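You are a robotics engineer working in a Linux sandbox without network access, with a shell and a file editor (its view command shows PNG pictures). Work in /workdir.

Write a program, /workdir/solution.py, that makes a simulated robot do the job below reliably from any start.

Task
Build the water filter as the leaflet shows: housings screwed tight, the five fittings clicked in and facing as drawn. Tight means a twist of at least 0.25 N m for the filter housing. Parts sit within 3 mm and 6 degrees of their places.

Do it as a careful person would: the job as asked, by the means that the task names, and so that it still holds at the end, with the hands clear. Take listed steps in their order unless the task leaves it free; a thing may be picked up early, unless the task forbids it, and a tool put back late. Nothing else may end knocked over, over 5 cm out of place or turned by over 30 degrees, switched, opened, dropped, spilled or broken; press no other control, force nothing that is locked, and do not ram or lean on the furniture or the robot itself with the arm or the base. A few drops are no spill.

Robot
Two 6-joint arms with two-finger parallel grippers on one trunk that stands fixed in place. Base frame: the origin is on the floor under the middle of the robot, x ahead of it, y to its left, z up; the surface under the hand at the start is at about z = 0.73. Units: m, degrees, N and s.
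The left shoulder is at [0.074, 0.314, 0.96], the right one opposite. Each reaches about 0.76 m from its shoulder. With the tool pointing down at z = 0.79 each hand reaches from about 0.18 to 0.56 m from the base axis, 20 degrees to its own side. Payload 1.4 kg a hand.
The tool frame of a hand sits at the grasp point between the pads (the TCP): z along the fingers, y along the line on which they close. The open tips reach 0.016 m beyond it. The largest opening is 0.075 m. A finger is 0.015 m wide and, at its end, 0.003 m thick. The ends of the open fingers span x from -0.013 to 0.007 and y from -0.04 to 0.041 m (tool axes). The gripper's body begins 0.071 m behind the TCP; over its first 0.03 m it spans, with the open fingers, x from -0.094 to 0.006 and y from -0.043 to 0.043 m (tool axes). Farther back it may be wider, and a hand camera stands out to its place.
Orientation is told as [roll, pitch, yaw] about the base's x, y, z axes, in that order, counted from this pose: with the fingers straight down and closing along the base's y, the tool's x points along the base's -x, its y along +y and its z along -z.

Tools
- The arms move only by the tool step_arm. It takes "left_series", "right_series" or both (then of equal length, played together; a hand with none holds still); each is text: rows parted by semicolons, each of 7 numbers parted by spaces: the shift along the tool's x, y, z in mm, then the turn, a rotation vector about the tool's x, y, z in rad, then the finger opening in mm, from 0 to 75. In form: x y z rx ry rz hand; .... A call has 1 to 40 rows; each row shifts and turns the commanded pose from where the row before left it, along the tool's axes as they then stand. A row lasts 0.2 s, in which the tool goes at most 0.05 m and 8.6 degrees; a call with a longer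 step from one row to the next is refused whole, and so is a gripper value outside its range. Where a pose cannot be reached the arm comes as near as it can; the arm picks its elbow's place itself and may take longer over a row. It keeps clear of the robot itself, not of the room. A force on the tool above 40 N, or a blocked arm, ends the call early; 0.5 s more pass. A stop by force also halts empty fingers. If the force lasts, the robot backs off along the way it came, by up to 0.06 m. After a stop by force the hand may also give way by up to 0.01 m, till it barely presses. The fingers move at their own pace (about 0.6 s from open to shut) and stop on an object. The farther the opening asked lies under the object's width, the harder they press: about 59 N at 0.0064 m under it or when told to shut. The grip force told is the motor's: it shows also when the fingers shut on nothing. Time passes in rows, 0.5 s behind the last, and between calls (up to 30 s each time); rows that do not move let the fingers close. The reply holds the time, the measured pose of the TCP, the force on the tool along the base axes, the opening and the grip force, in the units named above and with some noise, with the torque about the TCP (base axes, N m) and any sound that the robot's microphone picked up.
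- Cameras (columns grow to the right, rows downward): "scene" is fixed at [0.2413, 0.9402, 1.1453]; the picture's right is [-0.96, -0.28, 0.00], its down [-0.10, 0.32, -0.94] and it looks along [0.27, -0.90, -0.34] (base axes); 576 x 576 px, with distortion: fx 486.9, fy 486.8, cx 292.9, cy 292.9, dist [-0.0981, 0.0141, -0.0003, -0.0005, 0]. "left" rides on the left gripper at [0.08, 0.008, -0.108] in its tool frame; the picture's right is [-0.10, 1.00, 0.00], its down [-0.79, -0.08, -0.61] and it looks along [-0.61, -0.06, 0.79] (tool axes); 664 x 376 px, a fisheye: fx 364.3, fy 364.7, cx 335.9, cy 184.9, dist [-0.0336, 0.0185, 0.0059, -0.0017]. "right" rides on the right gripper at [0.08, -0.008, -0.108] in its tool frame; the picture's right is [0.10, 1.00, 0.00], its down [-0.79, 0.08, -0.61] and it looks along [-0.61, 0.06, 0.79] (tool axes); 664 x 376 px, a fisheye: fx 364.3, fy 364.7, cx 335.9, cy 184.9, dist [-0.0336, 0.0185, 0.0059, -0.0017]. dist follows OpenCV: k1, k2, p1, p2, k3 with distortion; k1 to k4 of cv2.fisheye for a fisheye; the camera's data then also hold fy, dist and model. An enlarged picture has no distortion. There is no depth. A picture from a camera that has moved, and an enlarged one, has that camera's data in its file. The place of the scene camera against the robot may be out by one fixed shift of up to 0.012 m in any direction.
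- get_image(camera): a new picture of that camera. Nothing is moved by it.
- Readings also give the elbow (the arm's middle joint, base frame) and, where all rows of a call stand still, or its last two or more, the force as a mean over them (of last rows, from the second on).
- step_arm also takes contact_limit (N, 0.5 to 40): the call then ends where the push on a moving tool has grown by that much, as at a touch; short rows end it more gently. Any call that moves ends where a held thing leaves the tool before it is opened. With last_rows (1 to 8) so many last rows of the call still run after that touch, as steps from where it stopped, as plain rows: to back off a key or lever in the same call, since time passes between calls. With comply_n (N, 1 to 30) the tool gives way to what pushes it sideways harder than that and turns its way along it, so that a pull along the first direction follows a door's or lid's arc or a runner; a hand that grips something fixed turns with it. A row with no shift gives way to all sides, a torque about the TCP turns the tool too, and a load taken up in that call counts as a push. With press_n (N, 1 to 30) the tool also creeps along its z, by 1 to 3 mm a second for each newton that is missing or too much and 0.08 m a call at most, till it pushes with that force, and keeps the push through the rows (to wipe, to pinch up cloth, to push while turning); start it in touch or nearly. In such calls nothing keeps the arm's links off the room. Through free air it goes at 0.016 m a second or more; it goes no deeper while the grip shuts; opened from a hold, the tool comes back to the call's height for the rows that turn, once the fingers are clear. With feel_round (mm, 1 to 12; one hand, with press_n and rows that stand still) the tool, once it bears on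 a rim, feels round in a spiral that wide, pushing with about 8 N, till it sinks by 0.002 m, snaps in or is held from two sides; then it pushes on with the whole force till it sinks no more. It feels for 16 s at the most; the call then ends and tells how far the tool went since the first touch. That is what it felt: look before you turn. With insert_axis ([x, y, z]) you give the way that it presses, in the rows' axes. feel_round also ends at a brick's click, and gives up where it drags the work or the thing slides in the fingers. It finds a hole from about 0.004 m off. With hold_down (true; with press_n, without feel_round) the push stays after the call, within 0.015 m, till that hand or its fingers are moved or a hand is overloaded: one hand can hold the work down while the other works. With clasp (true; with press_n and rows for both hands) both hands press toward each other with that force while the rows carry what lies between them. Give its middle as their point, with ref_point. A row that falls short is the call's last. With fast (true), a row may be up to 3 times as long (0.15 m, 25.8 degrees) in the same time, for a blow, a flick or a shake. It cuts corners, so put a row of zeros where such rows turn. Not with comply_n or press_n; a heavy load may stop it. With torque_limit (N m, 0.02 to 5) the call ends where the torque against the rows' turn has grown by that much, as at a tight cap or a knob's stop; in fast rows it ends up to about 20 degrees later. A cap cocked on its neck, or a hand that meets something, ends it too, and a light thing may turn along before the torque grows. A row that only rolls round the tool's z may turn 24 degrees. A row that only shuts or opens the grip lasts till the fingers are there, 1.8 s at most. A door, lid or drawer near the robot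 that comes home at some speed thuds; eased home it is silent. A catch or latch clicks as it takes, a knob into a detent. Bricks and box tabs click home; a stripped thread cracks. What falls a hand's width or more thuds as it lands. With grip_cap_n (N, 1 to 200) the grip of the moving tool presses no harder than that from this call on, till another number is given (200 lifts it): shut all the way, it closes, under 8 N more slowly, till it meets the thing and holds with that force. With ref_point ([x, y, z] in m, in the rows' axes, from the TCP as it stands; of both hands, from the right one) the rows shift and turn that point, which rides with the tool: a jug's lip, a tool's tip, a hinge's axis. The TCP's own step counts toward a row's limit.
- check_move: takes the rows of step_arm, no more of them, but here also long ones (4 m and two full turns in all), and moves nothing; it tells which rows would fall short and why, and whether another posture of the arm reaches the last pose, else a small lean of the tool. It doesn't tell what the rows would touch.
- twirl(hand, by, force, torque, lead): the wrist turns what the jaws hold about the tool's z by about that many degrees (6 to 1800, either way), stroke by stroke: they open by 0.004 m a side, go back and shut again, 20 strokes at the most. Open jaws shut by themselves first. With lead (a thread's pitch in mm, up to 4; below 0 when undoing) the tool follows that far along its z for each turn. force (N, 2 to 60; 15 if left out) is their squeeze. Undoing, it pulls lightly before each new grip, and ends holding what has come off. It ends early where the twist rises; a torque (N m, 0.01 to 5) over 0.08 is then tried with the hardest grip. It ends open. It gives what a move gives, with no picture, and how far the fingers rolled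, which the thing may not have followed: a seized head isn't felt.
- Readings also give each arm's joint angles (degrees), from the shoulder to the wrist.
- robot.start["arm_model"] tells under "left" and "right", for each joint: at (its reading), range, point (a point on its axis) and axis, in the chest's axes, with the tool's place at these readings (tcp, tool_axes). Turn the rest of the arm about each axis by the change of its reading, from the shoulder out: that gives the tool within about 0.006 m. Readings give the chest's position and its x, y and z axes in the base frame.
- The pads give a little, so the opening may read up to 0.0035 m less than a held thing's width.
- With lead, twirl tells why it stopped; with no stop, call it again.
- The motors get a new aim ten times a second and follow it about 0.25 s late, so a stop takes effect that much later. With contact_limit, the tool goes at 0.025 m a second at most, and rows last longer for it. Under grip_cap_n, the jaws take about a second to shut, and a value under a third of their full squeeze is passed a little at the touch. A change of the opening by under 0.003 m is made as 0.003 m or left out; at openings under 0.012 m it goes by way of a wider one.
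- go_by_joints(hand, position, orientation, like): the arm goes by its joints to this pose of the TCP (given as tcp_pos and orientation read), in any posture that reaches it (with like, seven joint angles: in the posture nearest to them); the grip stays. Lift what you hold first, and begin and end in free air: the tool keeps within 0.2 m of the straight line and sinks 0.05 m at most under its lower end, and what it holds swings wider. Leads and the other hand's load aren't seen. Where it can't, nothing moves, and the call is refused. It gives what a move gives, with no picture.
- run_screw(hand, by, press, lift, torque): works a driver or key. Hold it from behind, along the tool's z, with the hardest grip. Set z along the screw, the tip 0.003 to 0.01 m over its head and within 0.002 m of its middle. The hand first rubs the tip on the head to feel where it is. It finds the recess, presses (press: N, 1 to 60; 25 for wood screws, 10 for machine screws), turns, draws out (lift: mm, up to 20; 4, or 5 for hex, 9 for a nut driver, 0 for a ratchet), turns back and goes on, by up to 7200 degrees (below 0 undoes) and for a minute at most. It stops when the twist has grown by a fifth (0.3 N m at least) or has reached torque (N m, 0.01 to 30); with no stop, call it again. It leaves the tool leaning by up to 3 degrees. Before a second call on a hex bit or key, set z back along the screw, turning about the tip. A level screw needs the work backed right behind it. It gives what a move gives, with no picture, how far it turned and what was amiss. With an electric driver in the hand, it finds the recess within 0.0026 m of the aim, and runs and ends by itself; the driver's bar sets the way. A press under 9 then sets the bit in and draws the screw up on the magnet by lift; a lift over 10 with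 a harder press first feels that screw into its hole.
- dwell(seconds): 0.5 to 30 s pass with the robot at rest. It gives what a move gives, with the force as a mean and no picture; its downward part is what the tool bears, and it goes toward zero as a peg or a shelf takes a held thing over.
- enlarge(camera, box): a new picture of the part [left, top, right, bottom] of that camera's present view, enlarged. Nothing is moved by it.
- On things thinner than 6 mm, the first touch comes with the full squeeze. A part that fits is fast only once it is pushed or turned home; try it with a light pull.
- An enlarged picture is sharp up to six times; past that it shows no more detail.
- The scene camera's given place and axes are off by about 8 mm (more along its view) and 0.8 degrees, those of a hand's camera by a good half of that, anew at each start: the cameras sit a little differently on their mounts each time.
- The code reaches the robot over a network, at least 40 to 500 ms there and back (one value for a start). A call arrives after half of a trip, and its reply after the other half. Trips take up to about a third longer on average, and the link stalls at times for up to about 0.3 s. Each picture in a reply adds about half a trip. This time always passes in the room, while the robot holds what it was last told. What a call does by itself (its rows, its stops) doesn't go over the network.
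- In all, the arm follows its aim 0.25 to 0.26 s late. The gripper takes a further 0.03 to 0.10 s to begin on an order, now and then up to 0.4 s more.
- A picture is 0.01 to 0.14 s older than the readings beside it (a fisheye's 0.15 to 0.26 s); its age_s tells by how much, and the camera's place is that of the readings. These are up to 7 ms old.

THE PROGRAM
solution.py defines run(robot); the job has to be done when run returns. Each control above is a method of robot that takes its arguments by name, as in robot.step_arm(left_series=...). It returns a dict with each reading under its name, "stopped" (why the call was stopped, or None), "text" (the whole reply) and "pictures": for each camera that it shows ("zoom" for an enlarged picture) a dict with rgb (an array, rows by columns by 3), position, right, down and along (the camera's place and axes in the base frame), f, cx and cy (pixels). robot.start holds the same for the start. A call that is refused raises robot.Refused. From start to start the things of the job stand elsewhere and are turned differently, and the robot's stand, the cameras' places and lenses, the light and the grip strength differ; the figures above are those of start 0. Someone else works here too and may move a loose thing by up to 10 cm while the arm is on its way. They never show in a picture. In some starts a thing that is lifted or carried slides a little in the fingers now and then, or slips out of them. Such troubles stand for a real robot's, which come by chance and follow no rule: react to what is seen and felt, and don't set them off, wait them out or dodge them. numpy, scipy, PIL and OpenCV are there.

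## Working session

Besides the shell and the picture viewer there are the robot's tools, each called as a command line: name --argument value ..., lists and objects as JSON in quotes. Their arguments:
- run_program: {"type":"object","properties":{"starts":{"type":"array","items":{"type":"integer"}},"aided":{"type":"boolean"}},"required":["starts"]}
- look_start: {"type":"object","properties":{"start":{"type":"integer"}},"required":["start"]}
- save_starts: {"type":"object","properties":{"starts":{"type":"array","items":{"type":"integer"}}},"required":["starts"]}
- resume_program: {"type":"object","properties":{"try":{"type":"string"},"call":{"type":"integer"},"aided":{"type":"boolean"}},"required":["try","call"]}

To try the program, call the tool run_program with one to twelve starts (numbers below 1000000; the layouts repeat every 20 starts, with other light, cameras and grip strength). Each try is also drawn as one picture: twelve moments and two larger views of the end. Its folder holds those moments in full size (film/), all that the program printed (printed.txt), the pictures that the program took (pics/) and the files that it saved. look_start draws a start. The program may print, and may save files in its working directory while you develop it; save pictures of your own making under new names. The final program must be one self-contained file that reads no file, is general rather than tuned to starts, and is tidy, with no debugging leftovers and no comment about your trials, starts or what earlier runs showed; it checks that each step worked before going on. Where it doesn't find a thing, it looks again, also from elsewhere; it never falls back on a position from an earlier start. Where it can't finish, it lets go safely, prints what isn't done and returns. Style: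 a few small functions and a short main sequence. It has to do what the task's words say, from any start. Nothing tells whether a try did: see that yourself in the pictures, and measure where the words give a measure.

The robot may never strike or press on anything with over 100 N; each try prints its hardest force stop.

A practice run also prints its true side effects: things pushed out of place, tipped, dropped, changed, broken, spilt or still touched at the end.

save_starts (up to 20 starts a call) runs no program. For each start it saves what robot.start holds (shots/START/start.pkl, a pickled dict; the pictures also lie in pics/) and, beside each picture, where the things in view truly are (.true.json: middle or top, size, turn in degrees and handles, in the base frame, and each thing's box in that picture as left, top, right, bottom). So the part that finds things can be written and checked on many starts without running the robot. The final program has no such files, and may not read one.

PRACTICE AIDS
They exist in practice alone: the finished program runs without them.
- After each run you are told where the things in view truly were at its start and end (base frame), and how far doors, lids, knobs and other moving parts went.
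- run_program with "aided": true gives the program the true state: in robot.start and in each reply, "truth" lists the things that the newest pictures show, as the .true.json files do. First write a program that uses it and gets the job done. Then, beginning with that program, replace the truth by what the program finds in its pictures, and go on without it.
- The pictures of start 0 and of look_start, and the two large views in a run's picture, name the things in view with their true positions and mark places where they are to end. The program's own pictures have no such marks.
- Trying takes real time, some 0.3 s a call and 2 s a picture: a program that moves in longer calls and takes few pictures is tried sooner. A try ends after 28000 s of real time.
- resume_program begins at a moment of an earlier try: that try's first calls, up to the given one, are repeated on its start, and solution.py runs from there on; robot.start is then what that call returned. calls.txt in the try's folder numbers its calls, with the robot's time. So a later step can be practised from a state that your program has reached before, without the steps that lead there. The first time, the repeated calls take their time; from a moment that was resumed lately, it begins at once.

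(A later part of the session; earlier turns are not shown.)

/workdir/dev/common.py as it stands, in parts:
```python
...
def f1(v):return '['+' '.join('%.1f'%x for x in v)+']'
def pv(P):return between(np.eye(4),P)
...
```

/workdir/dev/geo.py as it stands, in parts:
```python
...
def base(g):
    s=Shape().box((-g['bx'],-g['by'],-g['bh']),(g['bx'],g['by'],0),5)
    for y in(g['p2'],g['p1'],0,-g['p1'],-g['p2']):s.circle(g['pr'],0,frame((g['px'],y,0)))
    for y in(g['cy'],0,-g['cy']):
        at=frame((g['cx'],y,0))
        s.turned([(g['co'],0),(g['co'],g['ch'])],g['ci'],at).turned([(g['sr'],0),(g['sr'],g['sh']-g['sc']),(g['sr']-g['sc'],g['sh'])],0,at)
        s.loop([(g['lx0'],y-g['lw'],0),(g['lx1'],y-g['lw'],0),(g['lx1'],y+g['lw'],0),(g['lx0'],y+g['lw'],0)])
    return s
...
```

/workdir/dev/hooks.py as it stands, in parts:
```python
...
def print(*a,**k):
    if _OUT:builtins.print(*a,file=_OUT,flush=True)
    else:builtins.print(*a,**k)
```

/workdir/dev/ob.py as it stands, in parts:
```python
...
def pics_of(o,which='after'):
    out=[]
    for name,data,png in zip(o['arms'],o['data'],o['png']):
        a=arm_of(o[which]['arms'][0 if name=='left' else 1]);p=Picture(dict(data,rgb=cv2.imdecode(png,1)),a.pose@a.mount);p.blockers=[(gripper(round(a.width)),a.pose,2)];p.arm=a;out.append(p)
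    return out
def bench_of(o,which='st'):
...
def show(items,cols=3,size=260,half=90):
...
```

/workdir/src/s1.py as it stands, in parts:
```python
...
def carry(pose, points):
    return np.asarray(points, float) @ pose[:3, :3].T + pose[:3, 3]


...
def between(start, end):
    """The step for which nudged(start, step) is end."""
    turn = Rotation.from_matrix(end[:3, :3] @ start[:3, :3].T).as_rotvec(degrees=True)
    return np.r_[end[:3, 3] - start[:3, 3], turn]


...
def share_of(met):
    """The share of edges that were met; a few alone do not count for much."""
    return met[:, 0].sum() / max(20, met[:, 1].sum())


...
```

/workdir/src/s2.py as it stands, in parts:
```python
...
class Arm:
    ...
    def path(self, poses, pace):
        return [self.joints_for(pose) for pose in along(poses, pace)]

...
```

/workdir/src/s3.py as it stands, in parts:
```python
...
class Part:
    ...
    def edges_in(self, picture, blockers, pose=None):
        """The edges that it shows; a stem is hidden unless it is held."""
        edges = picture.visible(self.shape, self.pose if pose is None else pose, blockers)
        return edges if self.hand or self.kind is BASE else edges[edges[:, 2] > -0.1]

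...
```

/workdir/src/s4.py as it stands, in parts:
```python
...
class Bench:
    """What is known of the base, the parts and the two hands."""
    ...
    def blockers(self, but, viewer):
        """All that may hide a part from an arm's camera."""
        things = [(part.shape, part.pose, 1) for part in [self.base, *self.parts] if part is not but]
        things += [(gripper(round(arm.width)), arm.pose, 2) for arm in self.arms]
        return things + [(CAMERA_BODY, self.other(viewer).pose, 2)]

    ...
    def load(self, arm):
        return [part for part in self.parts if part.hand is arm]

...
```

```bash
cd /workdir; awk '/HOLD tap/{p=1} p' runs/044_start15/out.txt | grep -v "^    rub\|^ZZ" | cut -c1-150 | head -40; awk '/ZZ tap/{n=NR} {l[NR]=$0} END{for(i=n;i<=NR;i++)print l[i]}' runs/044_start15/out.txt | grep rub | cut -c1-70 | head -34; awk '/HOLD elbow/{p=1} p' runs/044_start2/out.txt | head -12 | cut -c1-200; cat dev/ob.py
```

```text
HOLD tap right z 42 lean 55 head -20 spin 0 mark -11.6
 596 seize b0.93 [0.5 2.7 -0.2] tap 0.49 d[1.5 0.8 -0.2] at[-52.0 -229.2 -14.2 0.0 0.1 1.7]  w30.8
 602 take b0.92 [0.4 1.8 -0.2] tap 0.86 d[-1.9 -0.3 0.4] at[-52.6 -230.4 26.3 -0.0 0.4 -0.1]  w10.8
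  eye [-32.6 98.0 80.3]
 606 bring b0.54 [0.9 0.9 -0.3] [0.5 -0.2 -1.1] tap 0.64 d[0.8 -0.5 -1.6] at[-49.1 -120.2 31.8 0.1 1.7 0.1]  w10.8
 609 enter b0.59 [1.0 -1.3 -0.6] [-3.1 5.3 0.2] tap 0.70 d[0.2 0.0 -1.8] at[-46.7 -120.9 19.2 -0.8 -3.1 1.5]  w10.8
 618 enter b0.89 [-0.3 1.4 -1.0] [10.5 3.6 2.4] tap 0.59 d[-0.5 -0.3 1.9] at[-45.6 -120.3 19.8 -0.9 2.9 -4.1]  w10.8
 631 enter b0.88 [-0.5 0.7 -0.5] [0.2 -0.2 0.1] tap 0.76 d[-0.1 0.5 0.1] at[-48.1 -121.1 19.4 0.9 -0.9 -3.7]  w10.8
 640 enter b0.88 [-0.8 1.3 -0.1] [0.1 -0.1 0.1] tap 0.76 d[-0.3 -0.0 1.2] at[-44.7 -122.2 19.6 0.6 -0.2 -2.8]  w10.8
 650 enter b0.87 [-0.5 0.6 -0.5] [0.0 -0.1 0.0] tap 0.77 d[0.6 -0.1 -1.6] at[-47.5 -124.0 21.4 -0.5 1.5 -2.8]  w10.8
 659 trial b0.87 [0.2 -0.6 -0.2] [0.0 -0.1 0.0] tap 0.69 d[-0.0 -0.2 -0.1] at[-47.0 -124.1 21.6 -0.7 0.4 -3.2]  w10.8
 684 trial b0.85 [0.1 -0.3 -0.3] [0.0 -0.1 0.0] tap 0.77 d[-0.3 0.2 1.0] at[-44.7 -119.0 21.5 0.0 -0.5 -3.5]  w10.8
 714 trial b0.82 [0.2 -0.7 -0.2] [0.0 -0.1 0.0] tap 0.67 d[0.1 -0.1 -0.3] at[-48.5 -123.0 19.6 -0.5 0.2 -2.5]  w10.8
 741 trial b0.82 [-0.3 -0.4 -0.3] [0.0 -0.0 0.0] tap 0.67 d[-0.4 0.2 0.8] at[-44.6 -120.9 22.5 0.6 0.2 -3.6]  w10.8
 767 enter b0.81 [-1.0 1.6 -0.1] [0.0 -0.0 0.0] tap 0.71 d[0.2 0.1 0.1] at[-47.5 -121.3 19.4 -0.2 1.6 -4.7]  w10.8
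 774 enter b0.81 [-0.0 -0.8 -0.2] [0.0 -0.0 0.0] tap 0.78 d[-0.0 -0.0 0.1] at[-45.2 -122.7 21.2 -0.2 -0.1 -3.7]  w10.8
 785 enter b0.82 [-0.3 0.0 0.1] [0.0 -0.0 0.0] tap 0.67 d[0.1 0.2 -0.4] at[-46.4 -122.2 22.6 0.6 -0.1 -3.0]  w10.8
 794 enter b0.81 [-0.0 0.1 0.0] [0.0 -0.0 0.0] tap 0.77 d[0.0 0.2 -0.2] at[-47.0 -122.1 20.0 0.2 0.1 -0.9]  w10.8
 807 enter b0.82 [-1.3 1.8 -0.0] [0.0 -0.0 0.0] tap 0.74 d[-0.4 -0.1 0.7] at[-45.3 -121.2 20.7 0.1 0.2 -0.8]  w10.8
 820 enter b0.83 [1.0 -2.0 0.1] [0.0 -0.0 0.0] tap 0.75 d[0.9 -0.1 -1.7] at[-48.6 -124.5 21.1 -1.0 1.0 -0.4]  w10.8
 833 enter b0.80 [-0.5 0.9 -0.3] [0.0 -0.0 0.0] tap 0.71 d[-0.8 0.2 1.2] at[-44.9 -119.8 20.2 0.6 -1.1 -0.0]  w10.8
GAVE UP the tap does not go in
 851 put_back b0.89 [0.3 2.5 0.4] tap 0.68 d[-0.0 -0.6 0.4] at[-49.7 -229.1 9.6 -1.4 -0.7 2.7]  w10.8
 853 enter b0.89 [0.5 -1.1 -0.1] tap 0.77 d[0.2 -0.0 -0.4] at[-49.6 -232.3 6.8 -0.4 0.0 1.9]  w10.8
 860 enter b0.88 [0.6 -0.5 0.1] tap 0.79 d[0.1 0.0 -0.7] at[-52.6 -229.6 8.3 -0.1 -0.1 1.9]  w10.8
 869 enter b0.91 [0.0 1.5 0.0] tap 0.84 d[-0.1 0.4 0.1] at[-52.0 -230.7 6.9 1.1 0.2 1.6]  w10.8
 878 enter b0.89 [0.6 0.0 0.1] tap 0.92 d[-0.0 0.1 0.1] at[-52.7 -230.1 7.9 0.4 0.4 1.4]  w10.8
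 888 enter b0.91 [0.7 -1.1 0.1] tap 0.78 d[0.0 -0.4 -0.0] at[-53.1 -229.4 8.3 -0.9 -0.2 2.0]  w10.8
 897 enter b0.90 [0.5 -0.3 -0.0] tap 0.75 d[-0.0 -0.1 -0.1] at[-53.2 -229.2 7.0 -0.3 -0.0 1.9]  w10.8
 910 enter b0.88 [0.2 0.2 0.0] tap 0.75 d[0.1 -0.2 -0.0] at[-50.4 -229.0 8.5 -0.6 -0.3 1.7]  w10.8
 930 trial b0.90 [0.8 1.2 -0.1] w74.8
 932 trial b0.87 [0.8 0.3 0.7] w74.8
 934 trial b0.89 [0.0 0.8 0.5] w74.8
END t0 cpu90
    rub 769 [-2.6 0.9 1.4 0.1 0.2 0.2]
    rub 778 [-0.3 0.5 0.8 -0.0 0.1 -0.2]
    rub 779 [-0.6 0.4 1.1 0.1 -0.0 -0.1]
    rub 780 [-3.1 -0.6 1.3 0.4 0.0 -0.1]
    rub 787 [-0.5 0.2 0.9 0.1 0.3 0.2]
    rub 788 [-1.1 0.3 1.8 0.1 0.1 0.1]
    rub 789 [-2.3 -0.6 1.7 0.5 -0.4 0.1]
    rub 799 [0.3 1.6 -0.1 0.1 0.2 0.0]
    rub 800 [0.3 1.5 0.2 0.1 0.1 -0.2]
    rub 801 [-0.8 0.6 0.8 0.7 -0.3 0.1]
    rub 802 [-1.7 -0.6 1.1 0.6 -0.4 0.2]
    rub 810 [0.0 2.1 0.7 0.2 0.5 0.2]
    rub 811 [-0.9 2.1 0.5 0.5 -0.1 -0.0]
    rub 812 [-0.9 1.9 0.7 0.6 -0.2 0.3]
    rub 813 [-2.2 1.6 1.5 0.5 -0.4 0.1]
    rub 823 [0.4 5.8 2.6 0.1 0.0 0.2]
    rub 824 [1.2 2.6 1.8 0.2 -0.1 0.0]
    rub 825 [-0.1 0.4 0.1 0.0 0.1 -0.3]
    rub 826 [-0.9 -0.1 -0.3 0.4 -0.0 0.1]
    rub 827 [-1.1 -0.7 -0.5 0.8 -0.3 0.3]
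    rub 828 [-1.4 -0.6 -0.2 0.9 -0.5 0.2]
    rub 837 [2.9 3.7 1.9 0.2 -0.3 -0.2]
    rub 838 [0.5 1.5 -0.7 0.1 0.3 -0.1]
    rub 839 [-0.4 1.3 -1.2 0.6 -0.1 0.1]
    rub 840 [-0.6 1.6 -1.1 0.5 -0.3 0.1]
    rub 841 [-1.2 2.0 -0.5 0.6 -0.5 -0.1]
    rub 842 [-1.6 1.6 0.2 0.9 -0.6 0.0]
    rub 856 [-1.3 -0.1 1.7 0.1 0.0 0.3]
    rub 862 [0.7 0.1 1.5 0.2 -0.0 -0.1]
    rub 863 [0.5 -0.1 1.7 0.3 -0.2 -0.1]
    rub 864 [-1.3 -0.5 1.9 0.3 -0.8 -0.3]
    rub 872 [0.6 1.1 1.9 0.3 0.1 0.1]
    rub 873 [-0.5 1.3 2.0 0.4 -0.2 -0.1]
    rub 874 [-1.7 1.2 2.1 0.6 -0.3 0.2]
HOLD elbow right z 22 lean 42 head 77 spin -17 mark -49.1
 338 seize b0.90 [-1.5 0.4 -0.7] elbow 0.35 d[-1.3 -1.7 -0.5] at[-148.8 -386.7 -14.5 -0.0 0.0 -4.4] T-148,-376,-5/-90.0/0 w39.6
GAVE UP the elbow is not where it was
HOLD tap right z 42 lean 55 head -20 spin 0 mark -10.5
 349 seize b0.91 [-2.9 4.2 0.5] tap 0.55 d[3.4 -1.3 -0.7] at[-50.1 -231.3 -14.7 0.4 0.1 3.4]  w31.6
 360 take b0.94 [1.6 -2.4 -0.1] tap 0.81 d[-0.6 0.4 -4.2] at[-51.9 -229.5 29.4 1.4 2.3 5.2]  w10.9
  eye [-25.5 104.7 84.2]
 364 bring b0.88 [0.9 0.0 -0.3] [-0.1 -1.2 -3.4] tap 0.72 d[0.3 0.2 -0.6] at[-49.7 -120.8 35.8 -0.1 -1.5 3.1]  w10.9
 367 enter b0.88 [-0.1 0.1 -0.6] [-0.0 -0.0 -0.0] tap 0.77 d[0.1 -0.1 -0.5] at[-46.8 -121.9 23.4 0.4 0.3 1.1]  w10.8
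    rub 372 [-0.5 -0.7 1.8 0.2 0.0 -0.0]
 378 enter b0.89 [0.6 -1.4 -0.4] [-0.1 0.0 -0.1] tap 0.72 d[-0.2 -0.1 0.6] at[-44.9 -122.1 21.7 -0.5 0.4 -1.0]  w10.8
    rub 382 [0.8 0.3 0.7 0.4 0.0 -0.2]
import sys,pickle,glob,numpy as np,cv2
sys.path.insert(0,'/workdir')
import solution as S
from solution import *
ST=pickle.load(open('/workdir/shots/7/start.pkl','rb'))
class R0:
    start=ST;n=0
def arm_of(d):
    a=Arm(R0,d['name']);a.__dict__.update(d);return a
def pics_of(o,which='after'):
    out=[]
    for name,data,png in zip(o['arms'],o['data'],o['png']):
        a=arm_of(o[which]['arms'][0 if name=='left' else 1]);p=Picture(dict(data,rgb=cv2.imdecode(png,1)),a.pose@a.mount);p.blockers=[(gripper(round(a.width)),a.pose,2)];p.arm=a;out.append(p)
    return out
def bench_of(o,which='st'):
    b=Bench(R0);P=known(b)
    for a,d in zip(b.arms,o[which]['arms']):a.__dict__.update(d)
    b.parts=[]
    for n,d in o[which]['parts'].items():
        p=P.get(n) or Part(n,BRACE if n.endswith('b') else HOUSING);p.__dict__.update(d);P[n]=p;b.parts.append(p)
        if p.hand:p.hand=getattr(b,p.hand)
    for name,data,png in zip(o['arms'],o['data'],o['png']):
        a=getattr(b,name);a.picture=lambda a=a,data=data,png=png:Picture(dict(data,rgb=cv2.imdecode(png,1)),a.pose@a.mount)
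    return b,P,[getattr(b,n) for n in o['arms']]
def show(items,cols=3,size=260,half=90):
    ims=[]
    for p,sets,c,txt in items:
        u=p.project(carry(inverse(p.pose),c));k=size/2/half
        M=np.array([[-k,0,size/2+k*u[0]],[0,-k,size/2+k*u[1]]]);im=cv2.warpAffine(np.ascontiguousarray(p.data['rgb'][...,::-1]),M,(size,size),flags=cv2.INTER_CUBIC)
        for e,pose in sets:
            for v in p.project(carry(inverse(p.pose)@pose,e[:,:3])):cv2.circle(im,tuple(np.round((M@np.r_[v,1])*16).astype(int).tolist()),10,(255,0,255),-1,cv2.LINE_AA,4)
        cv2.putText(im,txt,(2,12),0,.4,(0,0,255),1);ims.append(im)
    while len(ims)%cols:ims.append(0*ims[0])
    cv2.imwrite('/tmp/m.png',np.vstack([np.hstack(ims[i:i+cols]) for i in range(0,len(ims),cols)]))
exec(open('/workdir/dev/pfit.py').read())
```

```bash
cd /workdir; export OMP_NUM_THREADS=1; cat > /tmp/a.py <<'E'
import sys;sys.path.insert(0,'/workdir/dev')
from ob import *
obs=pickle.load(open('/workdir/runs/044_start15/obs.pkl','rb'));items=[]
for o in obs:
    if o['st']['n'] in range(805,808) or o['st']['n'] in range(792,795):
        b,P,arms=bench_of(o,'after');p=P['tap']
        for pic,a in zip(pics_of(o),arms):
            items.append((pic,[(p.edges_in(pic,b.blockers(p,a)),p.pose),(b.base.edges_in(pic,b.blockers(b.base,a)),b.base.pose)],carry(p.pose,(0,0,0)),a.name))
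obs=pickle.load(open('/workdir/runs/044_start2/obs.pkl','rb'))
for o in obs:
    if o['parts']==['elbow']:
        b,P,arms=bench_of(o,'after');p=P['elbow']
        for pic,a in zip(pics_of(o),arms):
            items.append((pic,[(p.edges_in(pic,b.blockers(p,a)),p.pose)],carry(p.pose,(0,0,10)),a.name));items.append((pic,[],carry(p.pose,(0,0,10)),a.name))
show(items,3,380,70)
E
python3 /tmp/a.py
```

```text
(no output)
```

View /tmp/m.png

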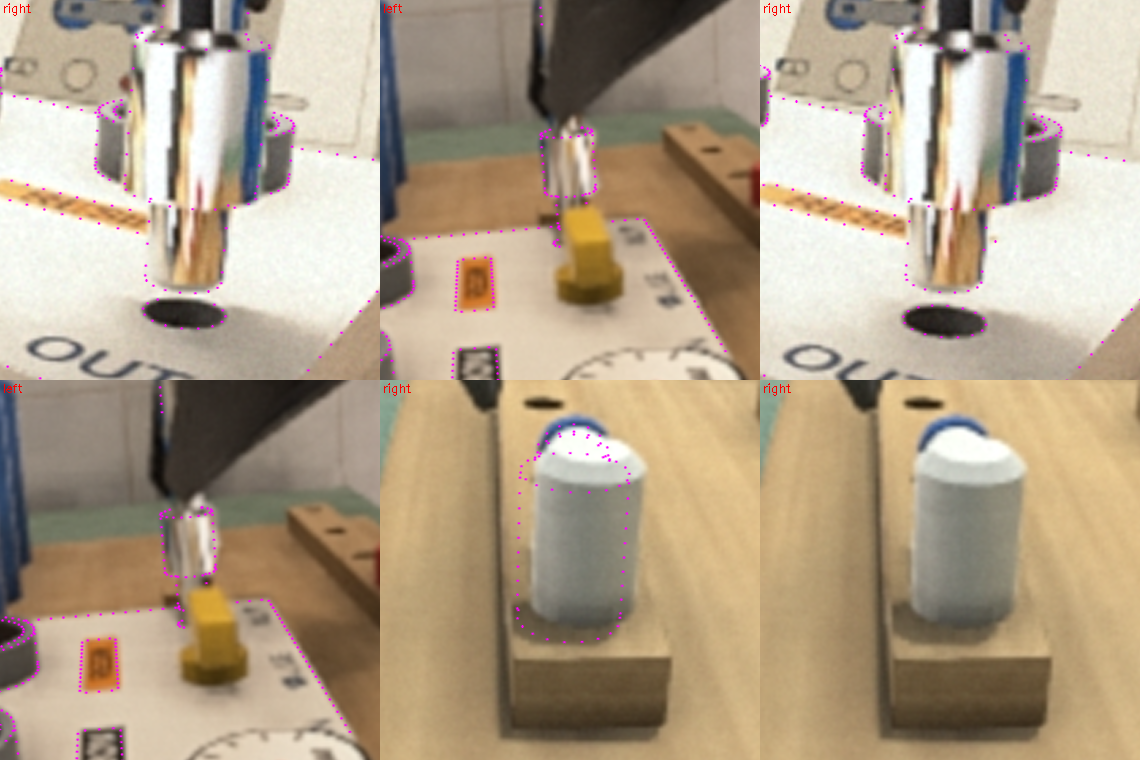

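```bash
cd /workdir; export OMP_NUM_THREADS=1; cat > /tmp/a.py <<'E'
import sys;sys.path.insert(0,'/workdir/dev')
from ob import *
import glob
m=Bench.match
def match(b,arms,pics,parts,r,start=None):
    met=m(b,arms,pics,parts,r,start);print('   ',len(r),'%.2f'%share_of(met),[tuple(np.round(x).astype(int).tolist()) for x in met],S.f1(S.pv(parts[1].pose)));return met
Bench.match=match
for f in sorted(glob.glob('/workdir/runs/04[0-4]*/obs.pkl')+glob.glob('/workdir/runs/03[89]*/obs.pkl')):
  for o in pickle.load(open(f,'rb')):
    if not o['parts'] or 'after' not in o:continue
    n=o['parts'][0];a,c=o['st']['parts'][n],o['after']['parts'][n]
    if a['hand'] and np.linalg.norm(between(a['place'],c['place'])[:3])>5.5:
        print(f.split('/')[-2],o['st']['n'],o['tag'],n,S.f1(between(a['place'],c['place'])[:3]))
        try:
            b,P,arms=bench_of(o);S._obs(b,arms,[P[k] for k in o['parts']])
        except Exception as e:print(repr(e))
E
time python3 /tmp/a.py 2>&1 | cut -c1-190
```

```text
041_start17 71 take elbow [-5.9 0.1 -0.9]
    6 0.66 [(50, 61), (14, 36)] [-146.2 -389.2 27.6 -2.5 -0.2 -1.2]
    6 0.44 [(86, 184), (16, 46)] [-146.7 -385.5 2.8 0.3 0.3 -1.5]
    9 0.81 [(54, 62), (25, 36)] [-140.0 -379.5 28.7 2.5 -1.2 -0.7]
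041_start5 114 take tap [1.3 -0.8 -5.8]
    6 0.91 [(271, 274), (27, 52)] [-61.5 -229.7 21.1 -0.7 3.0 -0.4]
    6 0.89 [(271, 274), (30, 65)] [-57.5 -229.1 2.2 0.4 1.5 2.8]
    9 0.63 [(172, 267), (24, 42)] [-49.6 -228.7 22.6 -2.3 -1.2 1.7]
041_start9 71 take elbow [-5.8 0.1 -1.5]
    6 0.64 [(62, 71), (9, 41)] [-144.1 -393.4 27.8 -0.8 -1.4 2.1]
    6 0.44 [(72, 172), (24, 50)] [-145.7 -385.2 1.2 1.2 1.4 1.8]
    9 0.86 [(64, 66), (24, 36)] [-138.3 -382.7 30.6 -1.1 -0.8 2.9]
042_start5 75 bring elbow [-5.5 0.3 3.0]
    6 0.88 [(140, 154), (17, 35), (278, 296), (53, 66)] [-43.8 120.8 36.8 0.4 -0.9 -26.0]
    6 0.82 [(118, 132), (19, 48), (246, 256), (31, 68)] [-48.2 118.9 7.3 -0.4 1.5 -25.2]
    9 0.88 [(140, 154), (16, 35), (279, 296), (54, 69)] [-43.8 120.8 36.7 0.5 -1.0 -26.0]
044_start2 547 enter tap [38.3 -1.0 28.1]
    6 0.86 [(312, 341), (34, 46), (505, 587), (33, 56)] [-45.5 -120.0 23.1 0.3 0.9 -1.8]
    6 0.87 [(303, 333), (22, 32), (498, 581), (17, 21)] [-43.1 -122.0 -24.4 -1.5 -1.0 -1.2]
044_start2 578 put_back tap [19.1 -4.3 14.7]
    6 0.79 [(233, 269), (19, 49)] [-46.8 -125.4 26.0 -0.8 -0.1 -0.1]
    6 0.85 [(241, 274), (20, 34)] [-49.5 -127.7 1.9 -2.0 1.6 -0.8]
    9 0.83 [(241, 270), (23, 49)] [-44.1 -125.6 24.0 -0.0 -0.9 -0.6]
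044_start2 580 enter tap [-3.9 3.3 4.8]
    6 0.64 [(16, 16), (16, 34)] [-38.7 -121.3 24.8 1.3 -2.0 -0.1]
    6 0.62 [(16, 16), (19, 40)] [-35.4 -121.7 14.3 1.0 -3.5 -1.0]
    9 0.68 [(13, 13), (19, 34)] [-55.4 -126.7 19.5 -3.5 4.1 -2.9]
real	0m9.886s
user	0m9.260s
sys	0m0.492s
```

```bash
cd /workdir; cat runs/03[89]*/out.txt runs/04[2-4]*/out.txt | python3 -c "
import sys,re,collections
D=collections.defaultdict(list)
for l in sys.stdin:
    m=re.match(r' \d+ (\w+) b([\d.]+) .*?\] ([a-z]+)[ a-z0-9]*? (\d\.\d\d) d',l)
    if m:D[m[3][:4],m[1]].append(float(m[4]))
for k in sorted(D):
    if k[1] in('seize','leave','tighten','take'):v=sorted(D[k]);print(k,len(v),v[:5],v[len(v)//2])
"
```

```text
('brac', 'leave') 4 [0.88, 0.93, 0.96, 0.99] 0.96
('brac', 'seize') 5 [0.97, 0.98, 0.99, 0.99, 1.0] 0.99
('brac', 'take') 4 [0.9, 0.91, 0.91, 0.92] 0.91
('cap', 'leave') 15 [0.84, 0.84, 0.85, 0.85, 0.85] 0.87
('cap', 'seize') 15 [0.93, 0.93, 0.93, 0.94, 0.94] 0.95
('cap', 'take') 15 [0.87, 0.88, 0.9, 0.91, 0.91] 0.92
('carb', 'leave') 5 [0.8, 0.81, 0.83, 0.83, 0.84] 0.83
('carb', 'seize') 5 [0.8, 0.81, 0.82, 0.84, 0.9] 0.82
('carb', 'take') 5 [0.65, 0.72, 0.74, 0.89, 0.93] 0.74
('drai', 'leave') 4 [0.74, 0.78, 0.85, 0.92] 0.85
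('drai', 'seize') 4 [0.86, 0.87, 0.89, 0.9] 0.89
('drai', 'take') 4 [0.63, 0.65, 0.71, 0.71] 0.71
('elbo', 'leave') 27 [0.52, 0.59, 0.67, 0.69, 0.7] 0.73
('elbo', 'seize') 28 [0.35, 0.5, 0.58, 0.61, 0.63] 0.73
('elbo', 'take') 17 [0.62, 0.65, 0.66, 0.67, 0.68] 0.71
('gaug', 'leave') 9 [0.74, 0.75, 0.79, 0.79, 0.81] 0.81
('gaug', 'seize') 9 [0.67, 0.68, 0.7, 0.7, 0.78] 0.78
('gaug', 'take') 9 [0.65, 0.66, 0.67, 0.68, 0.71] 0.71
('hous', 'leave') 15 [0.69, 0.73, 0.74, 0.74, 0.76] 0.79
('hous', 'seize') 15 [0.73, 0.74, 0.74, 0.74, 0.76] 0.78
('hous', 'take') 15 [0.67, 0.83, 0.83, 0.85, 0.86] 0.88
('hous', 'tighten') 30 [0.65, 0.67, 0.67, 0.69, 0.7] 0.75
('resi', 'leave') 5 [0.78, 0.78, 0.81, 0.85, 0.86] 0.81
('resi', 'seize') 5 [0.73, 0.76, 0.77, 0.78, 0.79] 0.77
('resi', 'take') 5 [0.69, 0.71, 0.71, 0.77, 0.93] 0.71
('ring', 'leave') 21 [0.43, 0.54, 0.55, 0.59, 0.61] 0.68
('ring', 'seize') 21 [0.77, 0.78, 0.79, 0.79, 0.8] 0.83
('ring', 'take') 21 [0.55, 0.74, 0.76, 0.78, 0.79] 0.82
('sedi', 'leave') 5 [0.72, 0.76, 0.77, 0.82, 0.83] 0.77
('sedi', 'seize') 5 [0.71, 0.76, 0.76, 0.8, 0.81] 0.76
('sedi', 'take') 5 [0.74, 0.82, 0.83, 0.84, 0.91] 0.83
('tap', 'leave') 22 [0.14, 0.24, 0.27, 0.54, 0.55] 0.71
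('tap', 'seize') 28 [0.09, 0.24, 0.25, 0.26, 0.49] 0.66
('tap', 'take') 18 [0.46, 0.64, 0.66, 0.67, 0.67] 0.77
('valv', 'leave') 14 [0.76, 0.83, 0.83, 0.84, 0.85] 0.89
('valv', 'seize') 15 [0.85, 0.87, 0.91, 0.91, 0.92] 0.93
('valv', 'take') 15 [0.61, 0.64, 0.71, 0.74, 0.75] 0.78
```

```bash
cd /workdir; grep -E "(seize|leave).* tap 0\.[0-5]" runs/039*/out.txt runs/04[2-4]*/out.txt | cut -c1-170; sed -n 1,200p dev/sub.py; cat dev/e22.py
```

```text
runs/039_start15/out.txt: 1287 leave b0.99 [0.8 0.3 0.2] tap 0.27 d[3.3 0.5 0.1] at[-47.4 -231.3 -13.8 -0.1 -0.0 1.0]  w24.0
runs/039_start15/out.txt: 1293 seize b0.98 [0.6 0.5 0.6] tap 0.26 d[1.3 0.2 0.0] at[-46.1 -231.1 -13.7 -0.1 -0.0 1.8]  w30.0
runs/039_start18/out.txt: 997 leave b0.97 [0.3 -0.4 0.1] tap 0.14 d[3.5 -2.3 0.1] at[-44.5 -231.0 -15.6 -0.0 -0.0 -6.1]  w24.0
runs/039_start18/out.txt: 1003 seize b0.98 [-0.2 1.9 -0.1] tap 0.09 d[0.2 1.0 0.1] at[-44.3 -229.9 -15.5 -0.0 -0.0 -6.5]  w30.0
runs/039_start4/out.txt: 811 seize b0.98 [-0.1 1.0 0.1] tap 0.55 d[3.7 0.5 -0.7] at[-49.6 -229.3 -14.9 0.9 -0.5 1.6]  w30.2
runs/042_start15/out.txt: 205 leave b0.95 [1.5 -2.4 -1.1] tap 0.55 d[-0.2 -0.2 2.4] at[-45.7 -122.2 2.4 1.3 -1.4 4.4]  w25.8
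runs/042_start18/out.txt: 272 leave b0.97 [0.2 -1.0 0.4] tap 0.55 d[0.8 -1.1 -0.2] at[-47.1 -231.9 -14.7 0.3 -0.0 -3.5]  w26.0
runs/042_start18/out.txt: 338 seize b1.00 [0.4 0.6 0.3] tap 0.54 d[-0.6 1.4 -0.3] at[-45.6 -232.5 -15.4 0.5 -0.1 2.8]  w31.8
runs/042_start18/out.txt: 453 seize b1.00 [0.4 -1.2 0.1] tap 0.25 d[-0.4 -0.9 0.1] at[-38.3 -232.1 10.4 0.1 -0.2 0.5]  w31.8
runs/044_start15/out.txt: 596 seize b0.93 [0.5 2.7 -0.2] tap 0.49 d[1.5 0.8 -0.2] at[-52.0 -229.2 -14.2 0.0 0.1 1.7]  w30.8
runs/044_start18/out.txt: 669 leave b0.88 [0.7 -0.9 -0.4] tap 0.54 d[0.1 -0.0 0.2] at[-45.4 -122.0 0.2 -0.4 0.5 -3.2]  w26.0
runs/044_start2/out.txt: 349 seize b0.91 [-2.9 4.2 0.5] tap 0.55 d[3.4 -1.3 -0.7] at[-50.1 -231.3 -14.7 0.4 0.1 3.4]  w31.6
runs/044_start2/out.txt: 589 leave b0.92 [1.0 -1.1 0.2] tap 0.24 d[-1.1 -0.4 -0.0] at[-46.6 -122.4 2.5 0.0 -0.1 -5.6]  w25.7
runs/044_start2/out.txt: 597 seize b0.90 [-1.0 1.4 -0.2] tap 0.24 d[1.1 3.1 0.3] at[-45.5 -119.3 2.8 -0.0 -0.1 -8.7]  w31.9
def sub(f,a,b):
    f='/workdir/'+f;s=open(f).read();assert s.count(a)==1,(f,a,s.count(a));open(f,'w').write(s.replace(a,b))
def cut(f,a,b,new):
    f='/workdir/'+f;s=open(f).read();i=s.index(a);j=s.index(b,i+1) if b else len(s);open(f,'w').write(s[:i]+new+s[j:])
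def trial(robot):
    b=Bench(robot);P=parts_of_the_kit();search(b,list(P.values()));share_out(P.values())
    for k in range(3):b.parts.append(Part('phantom%d'%k,HOUSING,COLLARS[k],raised(COLLARS[k],5)))
    b.parts.append(Part('phantomb',BRACE,COLLARS[1],raised(COLLARS[1],123.4)))
    for s,p in steps_of_the_leaflet(P)[-15:]:
        if p.name in('drain','gauge'):continue
        try:do(b,s,p)
        except Trouble as t:print('GAVE UP',t);clear_hands(b)
    a=b.right;b.park(b.left);a.opening=OPEN
    for x,y,z,l,h in[(-70,-30,170,5,0),(-50,-130,150,15,60),(-110,-60,100,35,20)]:
        try:b.travel(a,P['tap'].goal@hand_pose((x,y,z),l,h));b.observe([a])
        except Trouble as t:print('VIEW',x,t)
```

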